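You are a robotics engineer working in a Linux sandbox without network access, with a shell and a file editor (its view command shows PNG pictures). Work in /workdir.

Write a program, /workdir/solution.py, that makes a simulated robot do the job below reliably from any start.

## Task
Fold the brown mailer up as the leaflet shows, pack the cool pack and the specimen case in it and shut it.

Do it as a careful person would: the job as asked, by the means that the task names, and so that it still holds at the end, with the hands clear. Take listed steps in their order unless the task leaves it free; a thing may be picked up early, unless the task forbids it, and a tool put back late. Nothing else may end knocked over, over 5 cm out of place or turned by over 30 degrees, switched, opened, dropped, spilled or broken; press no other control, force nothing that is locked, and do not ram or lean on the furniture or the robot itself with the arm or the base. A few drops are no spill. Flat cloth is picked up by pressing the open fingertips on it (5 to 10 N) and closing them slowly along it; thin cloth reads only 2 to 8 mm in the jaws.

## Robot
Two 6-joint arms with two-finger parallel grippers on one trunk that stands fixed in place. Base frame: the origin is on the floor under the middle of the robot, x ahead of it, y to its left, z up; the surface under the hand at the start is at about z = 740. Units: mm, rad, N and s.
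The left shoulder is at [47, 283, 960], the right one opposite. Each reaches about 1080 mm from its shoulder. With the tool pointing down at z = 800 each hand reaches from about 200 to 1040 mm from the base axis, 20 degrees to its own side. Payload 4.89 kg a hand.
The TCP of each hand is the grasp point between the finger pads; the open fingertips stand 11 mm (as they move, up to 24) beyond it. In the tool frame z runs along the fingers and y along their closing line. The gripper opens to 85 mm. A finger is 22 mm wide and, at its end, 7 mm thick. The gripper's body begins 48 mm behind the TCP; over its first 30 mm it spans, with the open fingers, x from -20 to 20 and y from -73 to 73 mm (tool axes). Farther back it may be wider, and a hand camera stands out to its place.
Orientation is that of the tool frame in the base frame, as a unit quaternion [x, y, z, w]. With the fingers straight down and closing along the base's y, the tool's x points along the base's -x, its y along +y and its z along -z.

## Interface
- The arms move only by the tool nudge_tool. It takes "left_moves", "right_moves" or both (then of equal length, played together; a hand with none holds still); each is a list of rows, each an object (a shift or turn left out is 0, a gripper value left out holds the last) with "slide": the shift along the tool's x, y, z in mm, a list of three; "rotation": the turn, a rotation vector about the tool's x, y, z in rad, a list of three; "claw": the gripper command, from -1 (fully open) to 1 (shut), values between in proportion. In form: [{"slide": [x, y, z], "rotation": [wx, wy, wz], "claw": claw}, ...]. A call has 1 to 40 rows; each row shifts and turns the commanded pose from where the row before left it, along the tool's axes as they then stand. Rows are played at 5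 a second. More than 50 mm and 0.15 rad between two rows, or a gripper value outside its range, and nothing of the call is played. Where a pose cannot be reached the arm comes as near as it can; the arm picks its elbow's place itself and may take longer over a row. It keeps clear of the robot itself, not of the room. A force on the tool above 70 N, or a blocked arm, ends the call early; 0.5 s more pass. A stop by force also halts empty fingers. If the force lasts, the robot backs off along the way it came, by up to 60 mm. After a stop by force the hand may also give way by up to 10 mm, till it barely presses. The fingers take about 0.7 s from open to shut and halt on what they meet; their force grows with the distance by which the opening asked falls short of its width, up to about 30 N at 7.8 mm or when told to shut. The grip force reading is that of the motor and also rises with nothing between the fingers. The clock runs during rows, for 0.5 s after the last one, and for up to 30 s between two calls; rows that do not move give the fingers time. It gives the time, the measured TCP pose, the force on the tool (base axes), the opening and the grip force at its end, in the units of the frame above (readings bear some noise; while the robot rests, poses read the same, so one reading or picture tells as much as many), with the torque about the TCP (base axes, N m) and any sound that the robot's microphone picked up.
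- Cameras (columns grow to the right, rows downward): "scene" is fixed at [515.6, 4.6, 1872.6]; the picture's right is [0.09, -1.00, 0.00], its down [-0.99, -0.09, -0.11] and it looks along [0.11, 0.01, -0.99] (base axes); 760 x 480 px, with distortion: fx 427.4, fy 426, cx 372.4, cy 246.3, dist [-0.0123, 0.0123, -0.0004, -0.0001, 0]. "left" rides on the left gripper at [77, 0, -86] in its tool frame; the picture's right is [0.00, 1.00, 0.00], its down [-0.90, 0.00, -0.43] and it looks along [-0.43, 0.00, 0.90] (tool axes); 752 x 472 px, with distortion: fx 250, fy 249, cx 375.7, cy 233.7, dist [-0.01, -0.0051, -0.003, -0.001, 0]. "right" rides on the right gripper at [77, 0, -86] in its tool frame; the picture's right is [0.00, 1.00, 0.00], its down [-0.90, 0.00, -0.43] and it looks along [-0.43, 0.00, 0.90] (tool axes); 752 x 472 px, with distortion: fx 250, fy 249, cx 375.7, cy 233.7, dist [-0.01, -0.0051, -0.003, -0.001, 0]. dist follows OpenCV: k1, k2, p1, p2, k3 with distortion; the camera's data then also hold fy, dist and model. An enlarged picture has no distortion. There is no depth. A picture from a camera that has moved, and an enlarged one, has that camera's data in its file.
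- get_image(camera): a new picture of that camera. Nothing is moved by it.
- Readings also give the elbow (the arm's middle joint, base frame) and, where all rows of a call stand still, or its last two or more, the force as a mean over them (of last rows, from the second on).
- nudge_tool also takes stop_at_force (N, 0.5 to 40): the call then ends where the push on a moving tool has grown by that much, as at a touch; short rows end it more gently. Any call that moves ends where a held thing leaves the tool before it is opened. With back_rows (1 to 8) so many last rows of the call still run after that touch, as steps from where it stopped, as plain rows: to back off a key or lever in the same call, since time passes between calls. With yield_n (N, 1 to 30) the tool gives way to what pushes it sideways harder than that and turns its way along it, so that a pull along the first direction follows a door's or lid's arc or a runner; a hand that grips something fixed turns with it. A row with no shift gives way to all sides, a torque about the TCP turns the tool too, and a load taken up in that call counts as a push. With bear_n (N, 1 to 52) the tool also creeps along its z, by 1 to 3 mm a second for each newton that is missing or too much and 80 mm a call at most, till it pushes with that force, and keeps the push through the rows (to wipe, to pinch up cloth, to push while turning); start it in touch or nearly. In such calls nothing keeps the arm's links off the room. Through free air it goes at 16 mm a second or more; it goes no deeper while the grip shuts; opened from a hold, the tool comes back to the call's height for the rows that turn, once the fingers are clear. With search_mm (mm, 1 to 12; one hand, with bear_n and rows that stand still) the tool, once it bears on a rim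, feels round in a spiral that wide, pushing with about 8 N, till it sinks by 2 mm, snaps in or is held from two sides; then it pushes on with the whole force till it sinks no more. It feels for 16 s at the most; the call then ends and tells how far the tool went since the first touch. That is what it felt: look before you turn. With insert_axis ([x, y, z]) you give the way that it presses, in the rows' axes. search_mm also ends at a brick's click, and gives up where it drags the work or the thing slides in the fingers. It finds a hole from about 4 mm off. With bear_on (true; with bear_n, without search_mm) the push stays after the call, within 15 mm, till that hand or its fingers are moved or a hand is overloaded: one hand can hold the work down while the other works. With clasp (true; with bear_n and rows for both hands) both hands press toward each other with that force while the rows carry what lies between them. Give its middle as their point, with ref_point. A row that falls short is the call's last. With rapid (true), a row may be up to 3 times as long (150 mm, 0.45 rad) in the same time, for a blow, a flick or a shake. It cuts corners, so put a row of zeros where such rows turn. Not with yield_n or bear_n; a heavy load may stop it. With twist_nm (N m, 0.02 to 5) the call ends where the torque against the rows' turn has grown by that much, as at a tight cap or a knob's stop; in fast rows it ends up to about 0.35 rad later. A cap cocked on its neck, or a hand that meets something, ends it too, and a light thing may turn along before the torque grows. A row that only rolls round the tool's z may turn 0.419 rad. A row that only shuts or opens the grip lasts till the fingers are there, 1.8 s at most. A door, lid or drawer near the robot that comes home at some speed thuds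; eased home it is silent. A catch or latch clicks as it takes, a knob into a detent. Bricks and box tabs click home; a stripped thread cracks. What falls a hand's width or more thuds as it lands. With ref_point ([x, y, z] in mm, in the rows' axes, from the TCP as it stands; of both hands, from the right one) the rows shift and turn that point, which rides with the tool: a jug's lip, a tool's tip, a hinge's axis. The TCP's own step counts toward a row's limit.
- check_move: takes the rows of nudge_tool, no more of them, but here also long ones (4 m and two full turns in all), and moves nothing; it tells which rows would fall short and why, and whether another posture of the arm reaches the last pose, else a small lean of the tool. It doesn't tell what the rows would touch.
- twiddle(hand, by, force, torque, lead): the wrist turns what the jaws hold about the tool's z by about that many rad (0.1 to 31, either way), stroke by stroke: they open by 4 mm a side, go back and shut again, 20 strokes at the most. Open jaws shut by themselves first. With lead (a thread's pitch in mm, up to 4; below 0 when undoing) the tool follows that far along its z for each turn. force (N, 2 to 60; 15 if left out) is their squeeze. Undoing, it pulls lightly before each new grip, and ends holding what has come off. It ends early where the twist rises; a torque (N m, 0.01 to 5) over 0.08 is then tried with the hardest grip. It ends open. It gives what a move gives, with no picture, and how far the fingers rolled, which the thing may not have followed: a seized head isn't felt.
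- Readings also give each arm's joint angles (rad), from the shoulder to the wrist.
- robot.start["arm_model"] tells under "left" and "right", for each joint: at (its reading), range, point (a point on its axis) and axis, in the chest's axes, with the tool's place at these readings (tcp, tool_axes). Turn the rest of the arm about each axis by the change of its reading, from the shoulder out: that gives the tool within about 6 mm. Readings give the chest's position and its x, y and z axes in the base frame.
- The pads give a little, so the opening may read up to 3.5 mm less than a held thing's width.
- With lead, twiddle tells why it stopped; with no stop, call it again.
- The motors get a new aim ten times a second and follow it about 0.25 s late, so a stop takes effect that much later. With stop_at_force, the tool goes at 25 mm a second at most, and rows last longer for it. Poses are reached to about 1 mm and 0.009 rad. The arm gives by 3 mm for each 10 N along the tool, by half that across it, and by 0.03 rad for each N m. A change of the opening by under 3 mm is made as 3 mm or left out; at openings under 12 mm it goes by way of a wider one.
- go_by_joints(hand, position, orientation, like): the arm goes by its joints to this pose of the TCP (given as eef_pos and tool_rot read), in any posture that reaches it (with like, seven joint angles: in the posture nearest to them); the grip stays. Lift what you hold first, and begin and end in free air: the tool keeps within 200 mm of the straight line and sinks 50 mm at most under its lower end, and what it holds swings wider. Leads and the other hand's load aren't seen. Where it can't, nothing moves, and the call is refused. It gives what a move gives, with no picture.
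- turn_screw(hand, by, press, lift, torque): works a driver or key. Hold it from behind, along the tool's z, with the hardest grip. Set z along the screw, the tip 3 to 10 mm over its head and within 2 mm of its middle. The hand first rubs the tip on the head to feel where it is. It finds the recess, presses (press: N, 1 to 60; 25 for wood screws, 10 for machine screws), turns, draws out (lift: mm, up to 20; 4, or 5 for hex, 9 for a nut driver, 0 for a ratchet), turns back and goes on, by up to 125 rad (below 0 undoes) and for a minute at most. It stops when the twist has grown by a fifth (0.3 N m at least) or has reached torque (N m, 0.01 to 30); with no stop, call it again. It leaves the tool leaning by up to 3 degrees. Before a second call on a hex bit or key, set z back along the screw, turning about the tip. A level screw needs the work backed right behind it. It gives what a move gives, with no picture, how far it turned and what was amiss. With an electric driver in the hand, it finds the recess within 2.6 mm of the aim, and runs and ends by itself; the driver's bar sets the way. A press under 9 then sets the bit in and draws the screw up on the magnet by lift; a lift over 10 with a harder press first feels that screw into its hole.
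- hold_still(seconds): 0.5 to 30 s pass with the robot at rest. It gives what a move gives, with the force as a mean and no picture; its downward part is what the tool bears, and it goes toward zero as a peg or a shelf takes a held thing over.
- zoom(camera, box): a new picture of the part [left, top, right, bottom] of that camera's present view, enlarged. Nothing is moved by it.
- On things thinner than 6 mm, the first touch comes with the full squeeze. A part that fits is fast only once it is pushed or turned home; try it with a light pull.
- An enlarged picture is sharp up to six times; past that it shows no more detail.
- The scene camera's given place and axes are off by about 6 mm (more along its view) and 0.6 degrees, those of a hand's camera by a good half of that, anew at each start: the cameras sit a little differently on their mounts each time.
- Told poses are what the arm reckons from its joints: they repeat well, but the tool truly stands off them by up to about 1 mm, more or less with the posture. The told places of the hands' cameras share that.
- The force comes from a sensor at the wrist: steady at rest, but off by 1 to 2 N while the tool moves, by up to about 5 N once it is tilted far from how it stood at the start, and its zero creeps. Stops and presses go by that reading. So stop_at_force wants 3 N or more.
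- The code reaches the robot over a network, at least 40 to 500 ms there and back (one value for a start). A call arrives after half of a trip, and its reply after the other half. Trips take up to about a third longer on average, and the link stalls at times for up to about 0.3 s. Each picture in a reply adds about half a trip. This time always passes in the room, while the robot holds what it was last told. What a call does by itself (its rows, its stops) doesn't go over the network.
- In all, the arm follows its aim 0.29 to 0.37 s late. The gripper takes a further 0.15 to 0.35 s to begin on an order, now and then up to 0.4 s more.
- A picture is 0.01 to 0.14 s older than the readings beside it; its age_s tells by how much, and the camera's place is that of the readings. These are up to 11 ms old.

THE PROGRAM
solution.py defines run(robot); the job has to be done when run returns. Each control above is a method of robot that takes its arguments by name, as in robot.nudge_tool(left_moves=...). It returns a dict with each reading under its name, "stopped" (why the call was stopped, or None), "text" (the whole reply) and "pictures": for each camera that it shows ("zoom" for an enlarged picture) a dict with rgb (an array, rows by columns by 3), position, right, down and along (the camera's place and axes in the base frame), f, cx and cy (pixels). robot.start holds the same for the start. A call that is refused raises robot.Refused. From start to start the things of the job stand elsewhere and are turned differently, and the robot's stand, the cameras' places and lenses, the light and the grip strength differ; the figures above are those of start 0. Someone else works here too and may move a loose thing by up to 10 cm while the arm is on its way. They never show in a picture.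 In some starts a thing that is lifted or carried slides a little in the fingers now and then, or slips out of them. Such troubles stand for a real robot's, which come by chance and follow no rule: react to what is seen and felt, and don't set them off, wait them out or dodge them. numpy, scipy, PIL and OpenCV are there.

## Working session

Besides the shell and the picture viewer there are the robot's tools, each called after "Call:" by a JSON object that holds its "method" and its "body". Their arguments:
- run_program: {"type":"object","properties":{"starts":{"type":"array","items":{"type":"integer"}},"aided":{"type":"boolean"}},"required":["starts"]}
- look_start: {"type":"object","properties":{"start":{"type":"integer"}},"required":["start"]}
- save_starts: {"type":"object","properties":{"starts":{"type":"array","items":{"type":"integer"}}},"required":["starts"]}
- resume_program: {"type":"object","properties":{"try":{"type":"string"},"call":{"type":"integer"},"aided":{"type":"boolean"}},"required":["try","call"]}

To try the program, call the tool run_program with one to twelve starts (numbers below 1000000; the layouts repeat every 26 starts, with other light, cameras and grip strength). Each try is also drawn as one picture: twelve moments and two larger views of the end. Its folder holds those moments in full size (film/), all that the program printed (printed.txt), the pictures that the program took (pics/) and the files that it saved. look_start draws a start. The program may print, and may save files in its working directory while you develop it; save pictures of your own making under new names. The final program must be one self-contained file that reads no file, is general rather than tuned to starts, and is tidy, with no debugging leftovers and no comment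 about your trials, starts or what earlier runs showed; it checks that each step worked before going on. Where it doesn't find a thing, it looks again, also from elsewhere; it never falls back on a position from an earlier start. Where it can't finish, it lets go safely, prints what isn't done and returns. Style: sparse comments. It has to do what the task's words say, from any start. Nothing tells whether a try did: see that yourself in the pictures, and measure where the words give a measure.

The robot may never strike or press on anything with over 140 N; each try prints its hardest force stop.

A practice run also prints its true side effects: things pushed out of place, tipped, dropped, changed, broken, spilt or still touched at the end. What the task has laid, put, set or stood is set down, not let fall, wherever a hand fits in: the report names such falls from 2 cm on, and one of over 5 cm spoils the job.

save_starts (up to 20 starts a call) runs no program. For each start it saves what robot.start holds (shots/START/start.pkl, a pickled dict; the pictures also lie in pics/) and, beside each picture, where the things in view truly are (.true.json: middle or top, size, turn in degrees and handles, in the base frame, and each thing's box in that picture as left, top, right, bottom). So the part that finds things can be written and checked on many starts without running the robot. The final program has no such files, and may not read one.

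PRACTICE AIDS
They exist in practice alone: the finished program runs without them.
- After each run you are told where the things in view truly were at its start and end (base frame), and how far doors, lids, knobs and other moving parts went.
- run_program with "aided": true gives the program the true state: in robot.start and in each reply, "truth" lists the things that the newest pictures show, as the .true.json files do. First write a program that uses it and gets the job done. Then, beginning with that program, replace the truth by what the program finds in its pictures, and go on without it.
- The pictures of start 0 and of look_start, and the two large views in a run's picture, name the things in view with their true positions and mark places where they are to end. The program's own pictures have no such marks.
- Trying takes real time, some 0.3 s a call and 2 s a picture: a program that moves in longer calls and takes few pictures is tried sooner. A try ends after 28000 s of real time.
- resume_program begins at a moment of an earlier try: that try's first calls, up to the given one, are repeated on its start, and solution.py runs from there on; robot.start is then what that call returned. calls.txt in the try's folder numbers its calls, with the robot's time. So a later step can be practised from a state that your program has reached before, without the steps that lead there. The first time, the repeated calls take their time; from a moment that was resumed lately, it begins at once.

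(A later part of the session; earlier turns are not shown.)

```bash
cd /workdir/dev; cat go.sh; wc -l *.py
```

```text
#!/bin/bash
# go.sh STOP [RUN STEP]
cd /workdir/dev
{ cat core.py vision.py worker.py dbg.py prep.py stages.py main.py head.py; echo "STOP=$1"
if [ -n "$2" ]; then echo "RESUME=$(grep "^$3 " ../runs/$2*/states.txt | tail -1 | cut -d' ' -f2-)"; else echo "RESUME=None"; fi; } > ../solution.py
tail -1 ../solution.py | cut -c1-40; python3 -m py_compile ../solution.py
    51 base0.py
    79 base1.py
    16 col.py
   197 core.py
    50 dbg.py
    16 e1.py
    27 e2.py
    33 e3.py
    58 fake.py
    89 geo.py
    14 head.py
    17 lay.py
    36 main.py
    25 main_dev.py
   173 prep.py
    24 pt.py
    25 rect.py
     7 sheet.py
   366 stages.py
   423 stages_v1.py
     6 t1.py
   273 vision.py
    27 vt.py
    17 vt2.py
    13 vt3.py
    10 warm.py
   100 worker.py
  2172 total
```

```bash
cd /workdir/dev; cat core.py vision.py worker.py
```

```text
"""Folds a roll-end mailer, packs a cool pack and a specimen case in it and shuts it."""
import re
from collections import namedtuple

import cv2
import numpy as np
from scipy.optimize import least_squares
from scipy.spatial.transform import Rotation

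# The mailer's frame: origin on the table under the middle of its floor, x to the right,
# y toward the lid, z up. A hand is +1 (right) or -1 (left). Lengths in mm, angles in degrees.
RIGHT, LEFT = 1, -1
NAME = {RIGHT: "right", LEFT: "left"}
TABLE_Z = 740.0
DOWN = np.array([[0.0, -1, 0], [-1, 0, 0], [0, 0, -1]])
Pose = namedtuple("Pose", "tip rot gap")


class Failed(Exception):
    pass


def vec(*a):
    return np.array(a, float)


def unit(v):
    return np.asarray(v, float) / np.linalg.norm(v)


def sin(a):
    return np.sin(np.radians(a))


def cos(a):
    return np.cos(np.radians(a))


def wrap(a):
    return (a + 180) % 360 - 180


def turn(axis, a):
    return Rotation.from_euler(axis, a, degrees=True).as_matrix()


def steps(a, b, size):
    return np.linspace(a, b, int(np.ceil(abs(b - a) / size)) + 1)


def tip_length(gap):
    """How far the fingertips stand beyond the TCP at this opening."""
    return np.sqrt(57.5 ** 2 - (gap / 2 - 5.5) ** 2) - 33.2


def pose(hand, x, y, z, yaw=0, out=0, back=0, gap=0):
    """Fingertips at a point, the hand turned by yaw and leant outward and back; mirrored for the left."""
    rot = turn("y", hand * out) @ turn("x", -back) @ turn("z", hand * yaw) @ DOWN
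    return Pose(vec(hand * x, y, z), rot, gap)


def shifted(p, x=0, y=0, z=0, gap=None):
    return Pose(p.tip + vec(x, y, z), p.rot, p.gap if gap is None else gap)


class Rig:
    """Moves the hands through poses given in the mailer's frame."""

    def __init__(self, robot):
        self.robot = robot
        self.last = robot.start
        self.origin, self.yaw = vec(650, 0, TABLE_Z), -90.0
        self.aim, self.gap = {}, {}
        self.load = None
        for hand in NAME:
            self.gap[hand] = min(85.0, self.read(hand, "finger_gap"))
            self.sync(hand)

    @property
    def axes(self):
        return turn("z", self.yaw)

    def set_frame(self, x, y, yaw):
        self.origin, self.yaw = vec(x, y, TABLE_Z), yaw

    def to_base(self, p):
        return self.origin + np.asarray(p, float) @ self.axes.T

    def to_frame(self, p):
        return (np.asarray(p, float) - self.origin) @ self.axes

    def read(self, hand, what):
        return self.last[f"{NAME[hand]}_{what}"]

    def measured(self, hand):
        return vec(*self.read(hand, "eef_pos")), Rotation.from_quat(self.read(hand, "tool_rot")).as_matrix()

    def sync(self, hand):
        self.aim[hand] = self.measured(hand)

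    def _in_frame(self, tcp, rot, gap):
        return Pose(self.to_frame(tcp + rot[:, 2] * tip_length(gap)), self.axes.T @ rot, gap)

    def now(self, hand):
        """The commanded pose."""
        return self._in_frame(*self.aim[hand], self.gap[hand])

    def tip(self, hand):
        """Where the fingertips are measured to be."""
        return self._in_frame(*self.measured(hand), self.read(hand, "finger_gap")).tip

    def force(self, hand):
        return vec(*self.read(hand, "force")) @ self.axes

    def _sample(self, hand, path, step, swing):
        out, a = [], self.now(hand)
        for b in path:
            rotvec = Rotation.from_matrix(a.rot.T @ b.rot).as_rotvec()
            n = max(1, np.linalg.norm(b.tip - a.tip) / step, np.degrees(np.linalg.norm(rotvec)) / swing,
                    abs(b.gap - a.gap) / 15)
            n = int(np.ceil(n - 1e-6))
            for t in np.arange(1, n + 1) / n:
                out.append(Pose(a.tip + t * (b.tip - a.tip), a.rot @ Rotation.from_rotvec(t * rotvec).as_matrix(),
                                a.gap + t * (b.gap - a.gap)))
            a = b
        return out

    def _row(self, hand, p):
        rot = self.axes @ p.rot
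        tcp = self.to_base(p.tip) - rot[:, 2] * tip_length(p.gap)
        was, was_rot = self.aim[hand]
        row = {"slide": (was_rot.T @ (tcp - was)).tolist(),
               "rotation": Rotation.from_matrix(was_rot.T @ rot).as_rotvec().tolist()}
        if abs(p.gap - self.gap[hand]) > 1e-6:
            row["claw"] = float(np.clip(1 - p.gap / 42.5, -1, 1))
        self.aim[hand], self.gap[hand] = (tcp, rot), p.gap
        return row

    def move(self, paths, step=38, swing=8, **options):
        """Plays {hand: [poses]}; tells whether it ran to its end."""
        samples = {hand: self._sample(hand, path, step, swing) for hand, path in paths.items()}
        count = max(map(len, samples.values()))
        for first in range(0, count, 40):
            rows = {f"{NAME[hand]}_moves": [self._row(hand, poses[min(i, len(poses) - 1)])
                                            for i in range(first, min(count, first + 40))]
                    for hand, poses in samples.items()}
            self.last = self.robot.nudge_tool(**rows, **options)
            stop = self.last["stopped"]
            if stop:
                found = re.search(r"row (\d+)", stop)
                row = first + (int(found.group(1)) - 1 if found else 0)
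                rest = {hand: poses[min(row, len(poses) - 1):] for hand, poses in samples.items()}
                for hand in paths:
                    self.sync(hand)
                    self.gap[hand] = rest[hand][0].gap
                # Card that slides out between the jaws reads as a lost load.
                if "left the tool" in stop and self.load is None:
                    return self.move(rest, step, swing, **options)
                return False
        return True

    def error(self, hand):
        (a, a_rot), (b, b_rot) = self.aim[hand], self.measured(hand)
        return np.linalg.norm(a - b), np.degrees(Rotation.from_matrix(a_rot.T @ b_rot).magnitude())

    def work(self, hand, path, step=8, swing=8):
        """A move in touch with something."""
        if not self.move({hand: path}, step, swing):
            raise Failed(f"the {NAME[hand]} hand was stopped: {self.last['stopped']}")

    def travel(self, paths, step=38):
        """A move that ends in free air, exactly at the last pose."""
        for _ in range(3):
            if not self.move(paths, step):
                raise Failed(f"a hand was stopped on its way: {self.last['stopped']}")
            paths = {hand: path[-1:] for hand, path in paths.items()
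                     if self.error(hand)[0] > 1.5 or self.error(hand)[1] > 1.0}
            if not paths:
                return
            for hand in paths:
                self.sync(hand)
        if any(np.linalg.norm(self.tip(hand) - path[-1].tip) > 4 for hand, path in paths.items()):
            raise Failed("a pose is out of reach")

    def touch(self, hand, shift, force=4):
        """Goes on by shift till it touches; tells whether it did."""
        return not self.move({hand: [shifted(self.now(hand), *shift)]}, step=2, stop_at_force=force)

    def hold(self, hand, force, lean=(0, 0), rows=5):
        """Presses down, a little along lean, and keeps pressing while the other hand works."""
        p = self.now(hand)
        axis = p.rot.T @ unit([*lean, -1])
        self.move({hand: [p] * rows}, bear_n=force, bear_on=True, insert_axis=axis.tolist())
        self.sync(hand)

    def rest(self, seconds=0.6):
        self.last = self.robot.hold_still(seconds=seconds)


Panel = namedtuple("Panel", "parent hinge axis outlines")
CAMERAS = ("scene", "left", "right")
# How far each camera may sit off its told place (mm) and axes (degrees).
MOUNT_DOUBT = np.repeat([7, 0.6, 3.5, 0.35, 3.5, 0.35], 3)


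def box(x0, x1, y0, y1):
    return [(x0, y0), (x1, y0), (x1, y1), (x0, y1)]


def mailer_panels():
    """The blank's panels as they lie flat, each after the one that it hangs on."""
    flap = [(83, 242), (83, 278), (81.5, 285.7), (77, 292), (70.7, 296.5), (63, 298)]
    ear = [(95, 66), (152, 66), (152, 104), (127, 117), (95, 120)]
    wing = [(87, 125), (100, 128), (115, 141), (128, 158), (139, 178), (139, 218), (87, 235)]
    inner = [[(166, -59), (224.5, -56), (224.5, 56), (166, 59)], box(224, 227.5, 23, 42), box(224, 227.5, -42, -23)]
    panels = {
        "floor": Panel(None, None, None, [box(-98, 98, -61.5, 61.5)]),
        "front wall": Panel("floor", (0, -61.5), (-1, 0), [box(-95, 95, -122, -61.5)]),
        "back wall": Panel("floor", (0, 61.5), (1, 0), [box(-95, 95, 61.5, 123)]),
        "lid": Panel("back wall", (0, 123), (1, 0), [box(-87, 87, 123, 242)]),
        "flap": Panel("lid", (0, 242), (1, 0), [flap + [(-x, y) for x, y in flap[::-1]]]),
    }
    for hand, side in NAME.items():
        for name, parent, x, outlines in (
                ("outer wall", "floor", 98, [box(98, 159, -62, 62)]),
                ("wall top", f"{side} outer wall", 159, [box(159, 166, -61, 61)]),
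                ("inner wall", f"{side} wall top", 166, inner),
                ("front ear", "front wall", 95, [np.multiply(ear, (1, -1))]),
                ("back ear", "back wall", 95, [ear]),
                ("wing", "lid", 87, [wing])):
            panels[f"{side} {name}"] = Panel(parent, (hand * x, 0), (0, -hand),
                                             [np.multiply(outline, (hand, 1)) for outline in outlines])
    return panels


class Thing:
    """Hinged slabs of one colour. The state is x, y, z and yaw in the base frame, then the hinges' angles."""

    def __init__(self, name, panels, thickness, warmth):
        self.name, self.panels, self.thickness, self.warmth = name, panels, thickness, warmth
        self.slot = {part: 3 + i for i, part in enumerate(panels) if i}
        self.size = np.ptp(panels[next(iter(panels))].outlines[0], axis=0)
        self.state = np.r_[700, 0, TABLE_Z, -90, np.zeros(len(self.slot))]
        self.axes = np.array([(*panels[part].axis, 0) for part in self.slot], float).reshape(-1, 3)
        self.flat, self.slabs = {}, []
        for part, panel in panels.items():
            solids = [[(x, y, z) for z in (0, thickness) for x, y in outline] for outline in panel.outlines]
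            self.flat[part] = np.vstack(solids)
            for solid in solids:
                first = self.slabs[-1][-1] + 1 if self.slabs else 0
                self.slabs.append(first + np.arange(len(solid)))

    def __getitem__(self, part):
        return self.state[self.slot[part]]

    def __setitem__(self, part, angle):
        self.state[self.slot[part]] = angle

    def corners(self, state):
        folds = Rotation.from_rotvec(self.axes * np.radians(state[4:, None])).as_matrix() if self.slot else ()
        placed, out = {}, []
        for part, panel in self.panels.items():
            if panel.parent is None:
                rot, at = turn("z", state[3]), state[:3]
            else:
                (rot, at), fold = placed[panel.parent], folds[self.slot[part] - 4]
                hinge = vec(*panel.hinge, self.thickness / 2)
                rot, at = rot @ fold, at + rot @ (hinge - fold @ hinge)
            placed[part] = rot, at
            out.append(self.flat[part] @ rot.T + at)
        return np.vstack(out)

    def silhouette(self, points, shape):
        mask = np.zeros(shape, np.uint8)
        fine = np.round(np.clip(points, -5000, 5000) * 16).astype(np.int32)
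        for slab in self.slabs:
            cv2.fillConvexPoly(mask, cv2.convexHull(fine[slab]), 1, shift=4)
        return mask


def slab(name, length, width, warmth):
    return Thing(name, {name: Panel(None, None, None, [box(-length / 2, length / 2, -width / 2, width / 2)])}, 18, warmth)


def sample(image, points, outside=0.0):
    points = points.astype(np.float32).reshape(-1, points.shape[-2], 2)
    return cv2.remap(image, points, None, cv2.INTER_LINEAR, borderValue=outside)


class View:
    """A picture, reduced to how much warmer than the table each pixel is."""

    def __init__(self, camera, picture):
        self.slot = 6 * CAMERAS.index(camera)
        self.position = vec(*picture["position"])
        self.rot = np.transpose([picture[axis] for axis in ("right", "down", "along")])
        self.f, self.centre = picture["f"], vec(picture["cx"], picture["cy"])
        rgb = np.asarray(picture["rgb"], np.float32)
        if picture.get("dist") is not None:
            lens, plain = ([[self.f, 0, self.centre[0]], [0, fy, self.centre[1]], [0, 0, 1]]
                           for fy in (picture["fy"], self.f))
            rgb = cv2.undistort(rgb, np.array(lens), vec(*picture["dist"]), None, np.array(plain))
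        rgb = cv2.GaussianBlur(rgb, (0, 0), 0.7) + 6
        warmth, self.light = np.log(rgb[..., 0] / rgb[..., 2]), np.log(rgb[..., 1])
        grey = (rgb[..., 1] > 75) & (np.abs(warmth - 0.15) < 0.3)
        if not grey.any():
            grey[:] = True
        self.warmth = warmth - np.percentile(warmth[grey], 25)
        black = (self.light < np.median(self.light[grey]) - 0.75) & (np.abs(self.warmth) < 0.29)
        self.black = cv2.morphologyEx(black.astype(np.uint8), cv2.MORPH_OPEN, np.ones((3, 3), np.uint8))
        self.maps = {}

    def project(self, points, mounts):
        mount = mounts[self.slot:self.slot + 6]
        q = ((points - self.position) @ self.rot - mount[:3]) @ cv2.Rodrigues(np.radians(mount[3:]))[0]
        depth = np.maximum(q[..., 2], 10)
        return self.f * q[..., :2] / depth[..., None] + self.centre, depth

    def colour(self, thing):
        """Per pixel: the share of the thing's colour, and evidence for (+1) or against (-1) it, 0 where hidden."""
        if thing.name not in self.maps:
            share = self.warmth / thing.warmth
            hidden = self.black.copy()
            evidence = np.clip((share - 0.62) / 0.2, -1, 1)
            if thing.slot:
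                hidden |= (share < -0.5) | (share > 2.9)
            else:
                # The print on the packed things is white.
                rims, _ = cv2.findContours((evidence > 0).astype(np.uint8), cv2.RETR_EXTERNAL, cv2.CHAIN_APPROX_SIMPLE)
                cv2.drawContours(evidence, rims, -1, 1, cv2.FILLED)
            evidence[cv2.dilate(hidden, np.ones((3, 3), np.uint8)) > 0] = 0
            self.maps[thing.name] = share, evidence
        return self.maps[thing.name]

    def overlap(self, thing, corners, mounts):
        """The area (mm²) of the thing's silhouette that has its colour, less the area that has not."""
        points, depth = self.project(corners, mounts)
        evidence = self.colour(thing)[1]
        return cv2.sumElems(evidence * thing.silhouette(points, evidence.shape))[0] * (np.median(depth) / self.f) ** 2

    def edges(self, thing, corners, mounts, reach):
        """Looks across the thing's outline for the real one, up to reach mm away."""
        share, evidence = self.colour(thing)
        points, depth = self.project(corners, mounts)
        mask = thing.silhouette(points, share.shape).astype(np.float32)
        spots = []
        for solid in thing.slabs:
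            hull = solid[cv2.convexHull(points[solid].astype(np.float32), returnPoints=False)[:, 0]]
            for a, b in zip(hull, np.roll(hull, -1)):
                n = int(np.linalg.norm(points[a] - points[b]) * min(depth[[a, b]]) / self.f / 6)
                if min(depth[[a, b]]) > 25:
                    spots += [(a, b, (i + 0.5) / n) for i in range(n)]
        a, b, t = np.array(spots or [(0, 1, 0)]).T
        a, b = a.astype(int), b.astype(int)
        along = points[b] - points[a]
        normal = along[:, ::-1] * (1, -1) / (np.linalg.norm(along, axis=1)[:, None] + 1e-9)
        at, scale = points[a] + t[:, None] * along, (depth[a] + t * (depth[b] - depth[a])) / self.f
        free = sample(mask, at[:, None] + vec(2, 4, 6)[:, None] * normal[:, None], 1).max(1) < 0.5
        span = int(min(40, max(3, reach / scale.min()))) + 4
        offsets = np.arange(-span, span + 1.0)
        line = at[:, None] + offsets[:, None] * normal[:, None]
        level, sign = sample(share, line), sample(evidence, line)
        drop = (level[:, :-2] - level[:, 2:])[:, 1:-1]
        middle = offsets[3:-3]
        near = np.abs(middle) * scale[:, None] <= np.maximum(reach, 2 * scale[:, None])
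        fits = near & (sign[:, :-6] > 0.3) & (sign[:, 6:] < -0.2) & (level[:, :-6] - level[:, 6:] > 0.35)
        score = np.where(fits, drop[:, 1:-1] / (1 + (middle * scale[:, None] / reach) ** 2), 0)
        best, rows = score.argmax(1), np.arange(len(at))
        before, peak, after = (drop[rows, best + i] for i in range(3))
        offset = middle[best] + np.clip((after - before) / np.maximum(2 * (2 * peak - before - after), 1e-3), -1, 1)
        found = free & (score[rows, best] > 0)
        clear = free & (np.abs(sign[:, [span - 3, span + 3]]).min(1) > 0.2)
        target = np.sum(at * normal, 1) + offset

        def misfit(corners, mounts):
            points = self.project(corners, mounts)[0]
            off = np.sum((points[a] + t[:, None] * (points[b] - points[a])) * normal, 1) - target
            return (off * np.minimum(scale, 1.3))[found]

        return misfit, np.sum(clear | found)

    def top_down(self, image, mounts, xs, ys, z=TABLE_Z):
        """The image as it lies on a level plane; rows go along x and columns along y."""
        points, depth = self.project(np.stack(np.broadcast_arrays(xs[:, None], ys, z), -1), mounts)
        return sample(image, np.where(depth[..., None] > 10, points, -9))


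def fit(thing, views, mounts, doubt, mount_doubt=0.0):
    """Fits the thing's outline to the views. Gives the mounts, the share of the outline met and its length in mm."""
    n = len(thing.state)
    u, prior = np.r_[thing.state, mounts], np.r_[thing.state, 0 * mounts]
    doubt = np.r_[doubt, mount_doubt * MOUNT_DOUBT]
    free = np.flatnonzero(doubt)
    for reach in (20, 14, 10, 6, 4, 3):
        misfits, counts = zip(*(view.edges(thing, thing.corners(u[:n]), u[n:], reach) for view in views))

        def residual(v):
            corners = thing.corners(v[:n])
            return np.concatenate([misfit(corners, v[n:]) for misfit in misfits])

        r = residual(u)
        slope = np.transpose([(residual(u + 0.01 * (np.arange(len(u)) == i)) - r) / 0.01 for i in free])
        step = np.zeros(len(free))
        for _ in range(6):
            weight = 1 / (1 + ((r + slope @ step) / (reach / 4)) ** 2) / (reach / 3) ** 2
            step = -np.linalg.solve(slope.T * weight @ slope + np.diag(doubt[free] ** -2.0),
                                    slope.T @ (weight * r) + (u - prior)[free] / doubt[free] ** 2)
        u[free] += step
    thing.state = u[:n]
    met = np.sum(np.abs(r + slope @ step) < 2)
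    return u[n:], met / max(1, sum(counts)), 6 * met


def search(thing, views, mounts, yaws):
    """Puts the thing where, on the whole table, its silhouette matches best."""
    cell, radius = (4, 90) if thing.slot else (3, 24)
    xs, ys = np.arange(200, 1300, cell), np.arange(-900, 900, cell)
    z = TABLE_Z + thing.thickness
    grounds = [view.top_down(view.colour(thing)[1], mounts, xs, ys, z) for view in views]
    on_table = ((xs > 480) & (xs < 1000))[:, None] & (np.abs(ys) < 640)
    best = (-np.inf,)
    for yaw in yaws:
        corners, score = thing.corners(np.r_[thing.state[:3], yaw, thing.state[4:]]), 0
        for view, ground in zip(views, grounds):
            rays = corners - view.position
            cast = view.position + rays * (z - view.position[2]) / np.minimum(rays[:, 2:], -50)
            mask = thing.silhouette((cast - thing.state[:3])[:, 1::-1] / cell + radius, (2 * radius + 1,) * 2)
            rim = cv2.dilate(mask, np.ones((9, 9), np.uint8)) - mask
            score = score + cv2.filter2D(ground, -1, mask.astype(np.float32) - rim, borderType=cv2.BORDER_CONSTANT)
        i, j = np.unravel_index(np.argmax(np.where(on_table, score, -np.inf)), score.shape)
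        best = max(best, (score[i, j], xs[i], ys[j], yaw))
    thing.state[[0, 1, 3]] = best[1:]


def sweep(thing, views, mounts, part, low, high):
    """Sets a hinge to the angle whose silhouette matches best; in doubt it stays near the expected one."""
    expected, angles, scores = thing[part], steps(low, high, 4), []
    for angle in angles:
        thing[part] = angle
        corners = thing.corners(thing.state)
        scores.append(sum(view.overlap(thing, corners, mounts) for view in views) - 4 * abs(angle - expected))
    thing[part] = angles[np.argmax(scores)]


def ground_step(views, mounts, xs, ys, shade):
    """How much shade(view) grows over a short way along x, wherever the ground is plain."""
    total, count = 0, 0
    for view in views:
        plain = cv2.erode(((view.black == 0) & (np.abs(view.warmth) < 0.27)).astype(np.float32), np.ones((3, 3)))
        (near, a), (far, b) = ([view.top_down(image, mounts, xs + d, ys) for image in (shade(view), plain)]
                               for d in (-6, 6))
        total, count = total + (far - near) * (a * b > 0.99), count + (a * b > 0.99)
    return total / np.maximum(count, 1)


def table_edge(views, mounts):
    """The x of the table's front edge, where the warmer floor ends."""
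    xs = np.arange(400, 650, 2.0)
    step = ground_step(views, mounts, xs, np.arange(-500, 500, 6.0), lambda view: -view.warmth)
    line = cv2.blur(np.percentile(step, 55, axis=1)[:, None], (1, 5))[:, 0]
    return xs[line.argmax()] if line.max() > 0.025 else xs[0]


def leaflet_foot(views, mounts):
    """The nearest x of the bright leaflet that stands behind the work."""
    xs, ys = np.arange(800, 1250, 3.0), np.arange(-450, 450, 6.0)
    bright = (ground_step(views, mounts, xs, ys, lambda view: view.light) > 0.16).astype(np.uint8)
    lines = cv2.connectedComponentsWithStats(cv2.morphologyEx(bright, cv2.MORPH_OPEN, np.ones((2, 2))))[2][1:]
    feet = [xs[top] for _, top, width, _, _ in lines if width * 6 > 120]
    return min(feet, default=xs[-1])


def look_pose(hand, elsewhere=False):
    return pose(hand, 300, -120, 300) if elsewhere else pose(hand, 210, -50, 210, out=15)


class Worker(Rig):
    """A rig that keeps track of the mailer and the two things to be packed."""

    def __init__(self, robot):
        super().__init__(robot)
        self.mailer = Thing("mailer", mailer_panels(), 3, 0.36)
        self.items = {LEFT: slab("cool pack", 100, 52, -0.95), RIGHT: slab("specimen case", 88, 44, 1.25)}
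        self.mounts, self.mount_doubt = np.zeros(len(MOUNT_DOUBT)), 1.0
        self.edge = self.foot = None

    def views(self, cameras=CAMERAS):
        return [View(camera, self.robot.get_image(camera=camera)["pictures"][camera]) for camera in cameras]

    def stand_back(self, elsewhere=False):
        self.travel({hand: [look_pose(hand, elsewhere)] for hand in NAME})

    def _fit_mailer(self, views, swung):
        mailer = self.mailer
        for part in swung:
            sweep(mailer, views, self.mounts, part, 0, 120)
        hinges = [6 if abs(mailer[part]) > 8 or part in swung else 1 for part in mailer.slot]
        mounts, share, length = fit(mailer, views, self.mounts, np.r_[20, 20, 0, 5, hinges], self.mount_doubt)
        log('      fit', round(share, 2), length)
        if share < 0.55 or length < 300:
            return False
        self.mounts = mounts
        return True

    def track(self, views, swung=()):
        """Finds the mailer in these views, near where it was or else anywhere; tells whether it did."""
        was = self.mailer.state.copy()
        if self._fit_mailer(views, swung):
            return True
        self.mailer.state = was.copy()
        flat = np.abs(was[4:]).max() < 8
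        search(self.mailer, views if flat else views[:1], self.mounts, was[3] + np.arange(-180, 180, 6) / (1 if flat else 4))
        if self._fit_mailer(views, swung):
            return True
        self.mailer.state = was
        return False

    def follow(self):
        """Moves the frame onto the mailer; gives how far that was."""
        x, y, _, yaw = self.mailer.state[:4]
        way = np.hypot(x - self.origin[0], y - self.origin[1]) + 3 * abs(wrap(yaw - self.yaw))
        self.set_frame(x, y, wrap(yaw))
        return way

    def inspect(self, expected=None, follow=True):
        """Draws both hands back and looks at the mailer; expected names the hinges that have been worked."""
        for part, angle in (expected or {}).items():
            self.mailer[part] = angle
        for elsewhere in (False, True):
            self.stand_back(elsewhere)
            views = self.views()
            if self.track(views, list(expected or ())):
                if follow:
                    self.follow()
                return views
        raise Failed("the mailer is not to be seen")

    def spot(self, item, views, z=TABLE_Z):
        """Finds an item in these views, near where it was or else anywhere; tells whether it did."""
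        was = item.state.copy()
        for anywhere in (False, True):
            item.state[2] = z
            if anywhere:
                search(item, views, self.mounts, range(0, 180, 15))
            _, share, length = fit(item, views, self.mounts, vec(30, 30, 0, 20))
            corners = item.corners(item.state)
            cover = max(view.overlap(item, corners, self.mounts) for view in views) / item.size.prod()
            log('      spot', item.name, round(share, 2), length, round(cover, 2))
            if share > 0.3 and length > 90 and cover > 0.5:
                return True
            item.state = was.copy()
        return False

    def find(self, item, views):
        for elsewhere in (True, False):
            if self.spot(item, views):
                return
            self.stand_back(elsewhere)
            views = self.views()
        if not self.spot(item, views):
            raise Failed(f"the {item.name} is not to be seen")

    def calibrate(self):
        """Works out how the cameras sit from views of the flat blank with the hands turned two ways."""
        views = self.inspect()
        self.travel({hand: [pose(hand, 170, 70, 210, yaw=100)] for hand in NAME})
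        if not self.track(views + self.views(CAMERAS[1:])):
            raise Failed("the cameras disagree about the mailer")
        self.mount_doubt = 0.0
        self.follow()
```

```bash
cd /workdir/dev; cat dbg.py prep.py main.py head.py
```

```text
np.set_printoptions(precision=1, suppress=True, linewidth=200)
import time
T0=time.time()
def log(*a):
    with open('log.txt','a') as f: print(*a,file=f)
class Counter:
    def __init__(s,r): s._r=r; s.n=0; s.start=r.start; s.Refused=r.Refused; s.T={}; s.t=0
    def __getattr__(s,k):
        f=getattr(s._r,k)
        def g(**kw):
            s.n+=1; r=f(**kw); s.t=r.get('time_s',s.t)
            for t in r.get('truth') or []: s.T[t['name'].replace('brown mailer ','').replace('lid wing','wing').replace('tuck ','')]=t
            ex=[l[:150] for l in r['text'].split('\n') if not l.startswith(('left_','right_','chest','time_s','left joints','right joints'))]
            ex=[l for l in ex if l and 'as much as was asked' not in l and k not in('get_image','zoom')]
            if ex: log('   #',s.n,k,ex)
            return r
        return g
def short(k): return ''.join(w[0] for w in k.split()) if ' ' in k else k
def show(rig,tag=''):
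    log(f'[{rig.robot.n}]',tag,'t',rig.last['time_s'],' | '.join(f"{NAME[h][0]} {rig.tip(h)} F{rig.force(h)} g{rig.read(h,'finger_gap')}" for h in (LEFT,RIGHT)))
def true_pose(T):
    m=T.get('brown mailer')
    a,b=T.get('left outer wall'),T.get('right outer wall')
    if a and b:
        d=np.array(b['pivot'])-np.array(a['pivot']); yaw=np.degrees(np.arctan2(d[1],d[0]))
        c=(np.array(b['pivot'])+np.array(a['pivot']))[:2]/2
        if m: c=(2*c+m['centre'][:2])/3; yaw+=wrap(m['yaw']-yaw)/2
        return np.r_[c,yaw]
    return np.r_[m['centre'][:2],m['yaw']] if m else None
def debug(Worker):
    track,views,spot=Worker.track,Worker.views,Worker.spot
    def v(s,cameras=CAMERAS):
        s.robot.T={}; return views(s,cameras)
    def t(s,vs,swung=()):
        ok=track(s,vs,swung); T=s.robot.T; p=true_pose(T); m=s.mailer
        e='' if p is None else np.r_[m.state[:2]-p[:2],wrap(m.state[3]-p[2])]
        log(f'[{s.robot.n}] t{s.robot.t:.0f} seen' if ok else 'LOST',m.state[[0,1,3]],'err',e,' '.join(f"{short(k)}={m[k]:.0f}"+(f"/{T[k]['now']:.0f}" if k in T else '') for k in m.slot if abs(m[k])>4 or (k in T and abs(T[k]['now'])>4)))
        return ok
    def sp(s,item,vs,z=TABLE_Z):
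        ok=spot(s,item,vs,z); T=s.robot.T.get(item.name)
        log(f'[{s.robot.n}]',item.name,ok,item.state,'err',np.r_[item.state[:3]-T['centre']+(0,0,9),(item.state[3]-T['yaw']+90)%180-90,T['tilt']] if T else '')
        return ok
    Worker.views,Worker.track,Worker.spot=v,t,sp
def dump(rig,i):
    r=lambda a:np.round(a,3).tolist()
    with open('states.txt','a') as f: print(i,dict(n=rig.robot.n,i=i,mailer=r(rig.mailer.state),items={h:r(t.state) for h,t in rig.items.items()},mounts=r(rig.mounts),doubt=rig.mount_doubt,edge=float(rig.edge or 0),foot=float(rig.foot or 0),gap={h:float(g) for h,g in rig.gap.items()}),file=f)
def restore(rig,S):
    rig.robot.n=S['n']; rig.mailer.state=np.array(S['mailer']); rig.mounts=np.array(S['mounts']); rig.mount_doubt=S['doubt']; rig.edge=S['edge']; rig.foot=S['foot']; rig.gap=S['gap']
    for h,t in rig.items.items(): t.state=np.array(S['items'][h])
    rig.follow()


def grip_pose(rig, item, spare):
    """Upright jaws across the item's middle, their tips just above its foot."""
    x, y, z = rig.to_frame(item.state[:3])
    return pose(RIGHT, x, y, z + 4, yaw=(item.state[3] - rig.yaw) % 180 - 90, gap=item.size[1] + spare)


def pick(rig, item):
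    """Takes an item with the hand on its side and lifts it a little; gives that hand."""
    for _ in range(4):
        hand = RIGHT if rig.to_frame(item.state[:3])[0] > 0 else LEFT
        hover = shifted(grip_pose(rig, item, 26), z=110)
        rig.travel({hand: [shifted(hover, z=60), hover], -hand: [look_pose(-hand)]})
        rig.find(item, rig.views(("scene", NAME[hand])))
        grip = grip_pose(rig, item, 26)
        if np.linalg.norm(grip.tip - rig.now(hand).tip + vec(0, 0, 110)) > 25:
            continue
        rig.travel({hand: [shifted(grip, z=24)]})
        if not rig.touch(hand, (0, 0, -24), 5):
            rig.work(hand, [shifted(grip, gap=item.size[1] - 9)] * 2)
            show(rig, 'gripped')
            if abs(rig.read(hand, "finger_gap") + 1.5 - item.size[1]) < 4:
                rig.load = hand
                rig.move({hand: [shifted(rig.now(hand), z=12)]}, step=6)
                return hand
            rig.work(hand, [grip] * 2)
        rig.travel({hand: [hover]})
    raise Failed(f"the {item.name} could not be picked up")


def holds(rig, hand, item):
    return rig.read(hand, "finger_gap") > item.size[1] - 6.5


def carry(rig, hand, item, path, step=25):
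    """Tells whether the item is still in the hand at the end of the path."""
    gap = rig.gap[hand]
    for _ in range(3):
        if rig.move({hand: [shifted(p, gap=gap) for p in path]}, step) or not holds(rig, hand, item):
            return holds(rig, hand, item)
        path = path[-1:]
    raise Failed(f"the {item.name} is caught on something")


def set_down(rig, hand, item, depth):
    if holds(rig, hand, item):
        rig.touch(hand, (0, 0, -depth), 3)
    show(rig, 'down')
    rig.load = None
    rig.work(hand, [shifted(rig.now(hand), z=0.5, gap=item.size[1] + 6)] * 2)


PIVOT = vec(0, 50, 0)
# Inside corners of the flat blank; fingertips in two opposite ones cage it.
SIDE_NOTCH, LID_NOTCH = vec(152, 61, 0), vec(86, 234, 0)
CAGES = [(SIDE_NOTCH * [s, -1, 1], far * [-s, 1, 1]) for s in (1, -1) for far in (SIDE_NOTCH, LID_NOTCH)]
BLANK_RADIUS = 258
Stroke = namedtuple("Stroke", "start end yaw angle")


def work_place(rig):
    """Where the blank's floor should lie: within reach, the front wall's edge clear of the table's."""
    return vec(min(np.clip(rig.edge + 106, 636, 655), rig.foot - 320), 0, TABLE_Z)


def pivot_of(rig):
    return rig.mailer.state[:3] + turn("z", rig.mailer.state[3]) @ PIVOT


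def elbow_room(rig, point):
    """How far an item at this point keeps off the blank's way and the hands' later work."""
    way = np.linspace(pivot_of(rig), work_place(rig) + vec(PIVOT[1], 0, 0), 11)[5:]
    return min(np.linalg.norm(way - point, axis=1).min() - BLANK_RADIUS - 60, abs(point[1]) - 380)


def make_room(rig):
    """Sets the two items aside where they lie in the way."""
    for item in rig.items.values():
        for _ in range(3):
            here = item.state[:3].copy()
            spots = [vec(x, np.sign(here[1]) * y, TABLE_Z)
                     for x in np.arange(rig.edge + 100, 830, 20) for y in range(400, 520, 20)]
            best = max(spots, key=lambda p: 20 * min(15, elbow_room(rig, p)) - np.linalg.norm(p - here))
            log('room', item.name, here, round(elbow_room(rig, here)), best, round(elbow_room(rig, best)))
            if elbow_room(rig, here) > min(0, elbow_room(rig, best) - 15):
                break
            hand = pick(rig, item)
            down = pose(RIGHT, *rig.to_frame(best)[:2], 14, yaw=0)
            if carry(rig, hand, item, [down]):
                item.state[:] = *best, rig.yaw + 90
            set_down(rig, hand, item, 16)
            rig.travel({hand: [shifted(rig.now(hand), z=110)]})
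            rig.find(item, rig.views(("scene", NAME[hand])))


def cage_finger(stroke, corner, t, slack):
    """Where a closed fingertip stands in a corner of the blank, part way through a stroke."""
    axes = turn("z", stroke.yaw + stroke.angle * t)
    room = vec(*(np.abs(axes.T[:2, :2]) @ [11, 6.5] + slack), 0)
    return stroke.start + t * (stroke.end - stroke.start) + axes @ (corner + room * np.sign(corner) - PIVOT)


def plan_stroke(rig):
    """The stroke that takes the blank nearest to its place while all stays in reach and nothing is hit."""
    start, yaw = pivot_of(rig), rig.mailer.state[3]
    want, goal = wrap(-90 - yaw), work_place(rig) + vec(PIVOT[1], 0, 0)
    outline = (rig.mailer.corners(rig.mailer.state) - start) @ turn("z", yaw)
    limit = max(rig.foot - 15, rig.mailer.corners(rig.mailer.state)[:, 0].max())
    ts = np.linspace(0, 1, 6)

    def rate(stroke, cage):
        corners = dict(zip((LEFT, RIGHT), sorted(cage, key=lambda c: -cage_finger(stroke, c, 0, 0)[1])))
        ways = {hand: np.array([cage_finger(stroke, corner, t, 3 if t else 14) for t in ts])
                for hand, corner in corners.items()}
        across = ways[LEFT] - ways[RIGHT]
        slant = np.abs(np.degrees(np.arctan2(across[:, 0], across[:, 1])))
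        trouble = 3 * max(0, slant.max() - 52)
        for hand, way in ways.items():
            trouble += max(0, np.hypot(way[:, 0] - 60, way[:, 1] + hand * 420).max() - 905)
            # A fingertip that has left the table would catch on its edge coming back.
            trouble += np.maximum(0, np.diff(np.minimum(way[:, 0], rig.edge + 8))).sum()
        for t, *fingers in zip(ts, *ways.values()):
            points = start + t * (stroke.end - start) + outline @ turn("z", yaw + stroke.angle * t).T
            points = np.vstack([points, *fingers])
            trouble += max(0, points[:, 0].max() - limit)
            for item in rig.items.values():
                trouble += 0.3 * max(0, 55 - np.linalg.norm(points - item.state[:3], axis=1).min())
        left = abs(want - stroke.angle)
        return 8 * trouble + left + 0.03 * slant[0] + (0.05 if left else 0.5) * (stroke.end[0] - goal[0]), stroke, corners

    return min((rate(Stroke(start, goal + vec(ahead, 0, 0), yaw, angle), cage)
                for cage in CAGES for ahead in (0, 25, 50) for angle in steps(0, want, 8) if abs(angle) < 105),
               key=lambda rated: rated[0])


def slide_blank(rig):
    """One stroke with the blank caged between two fingertips that slide on the table."""
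    cost, stroke, corners = plan_stroke(rig)
    log('stroke', round(cost), stroke, corners)

    def at(hand, t, slack, z=-0.7):
        return pose(RIGHT, *rig.to_frame(cage_finger(stroke, corners[hand], t, slack))[:2], z)

    rig.travel({hand: [at(hand, 0, 14, 130)] for hand in NAME})
    if not rig.track(rig.views(CAMERAS[1:])) or np.linalg.norm(pivot_of(rig) - stroke.start) > 8:
        return
    rig.travel({hand: [at(hand, 0, 14, 10)] for hand in NAME})
    rig.move({hand: [at(hand, 0, 14), at(hand, 0, 3)] for hand in NAME}, step=5)
    show(rig, 'pressed')
    n = int(max(abs(stroke.angle) / 2.5, np.linalg.norm(stroke.end - stroke.start) / 8)) + 1
    rig.move({hand: [at(hand, t, 3) for t in np.arange(1, n + 1) / n] + [at(hand, 1, 8, 3)] for hand in NAME})
    show(rig, 'dragged')
    rig.travel({hand: [shifted(rig.now(hand), z=110)] for hand in NAME})
    yaw = stroke.yaw + stroke.angle
    rig.mailer.state[:4] = *(stroke.end - turn("z", yaw) @ PIVOT), yaw


def lay_out(rig):
    """Brings the flat blank in front of the robot, its lid away from it."""
    views = rig.inspect(follow=False)
    rig.edge, rig.foot = table_edge(views, rig.mounts), leaflet_foot(views, rig.mounts)
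    log('edge', rig.edge, 'foot', rig.foot)
    for _ in range(9):
        for item in rig.items.values():
            rig.find(item, views)
        make_room(rig)
        off = rig.mailer.state[:3] - work_place(rig)
        if abs(off[0]) < 7 and abs(off[1]) < 25 and abs(wrap(rig.mailer.state[3] + 90)) < 3:
            return rig.calibrate()
        slide_blank(rig)
        views = rig.inspect(follow=False)
    raise Failed("the blank could not be brought into place")


def until(rig, action, goals, tries=3):
    """Repeats an action until the hinges are seen to stand far enough; goals gives (usual, least) angles."""
    for _ in range(tries):
        action()
        rig.inspect({part: usual for part, (usual, _) in goals.items()})
        short = [part for part, (_, least) in goals.items() if rig.mailer[part] < least]
        if not short:
            return
    raise Failed(f"the {short[0]} stands at only {rig.mailer[short[0]]:.0f} degrees")


def steps_of(rig):
    """The job as a list of (what it does, action, goals)."""
    job = [("lay the blank out", lambda: lay_out(rig), None),
           ("bend a wing", lambda: bend_wing(rig), {"right wing": (40, 25)}),
           ("lift the lid", lambda: lift_lid(rig), {"back wall": (60, 40), "right wing": (40, 0)}),
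           ("fold the back wall", lambda: crease_back_wall(rig), {"back wall": (80, 70)})]

    def both(what, action, goals):
        for hand, side in NAME.items():
            job.append((what.format(side), lambda hand=hand: action(rig, hand),
                        {part.format(side): angles for part, angles in goals.items()}))

    both("crease the {} inner wall", bend_inner_wall, {"{} inner wall": (39, 25)})
    job.append(("fold the front wall", lambda: fold_front_wall(rig), {"front wall": (79, 68)}))
    both("fold the {} ears in", fold_ears, {"back wall": (73, 0), "front wall": (73, 0), "{} back ear": (84, 70), "{} front ear": (86, 70)})
    both("raise the {} wall", raise_side, {"{} outer wall": (39, 22), "{} inner wall": (32, 0)})
    both("roll the {} wall in", roll_side, {"back wall": (89, 0), "front wall": (89, 0), "{} outer wall": (90, 80), "{} wall top": (90, 0), "{} inner wall": (90, 0)})
    job += [("pack the cool pack", lambda: pack_cool_pack(rig), None),
            ("pack the specimen case", lambda: pack(rig, RIGHT), {})]
    both("fold the {} wing", fold_wing, {"{} wing": (94, 84)})
    job += [("bend the tuck flap", lambda: bend_flap(rig), {"flap": (44, 25)}),
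            ("shut the lid", lambda: shut_lid(rig), {"lid": (91, 84), "flap": (88, 0)})]
    return job
def run(robot):
    debug(Worker)
    rig=Worker(Counter(robot))
    if RESUME: restore(rig,RESUME)
    try:
        for i,(what,action,goals) in list(enumerate(steps_of(rig)))[RESUME['i'] if RESUME else 0:STOP]:
            log('==',i,what,'call',rig.robot.n,'t',rig.robot.t,'real',round(time.time()-T0))
            if i: dump(rig,i)
            if goals is None: action()
            else: until(rig,action,goals)
        dump(rig,i+1)
    except Failed as e:
        log('FAILED',e); show(rig); print('FAILED',e)
    log('real',round(time.time()-T0),'t',rig.robot.t)
```

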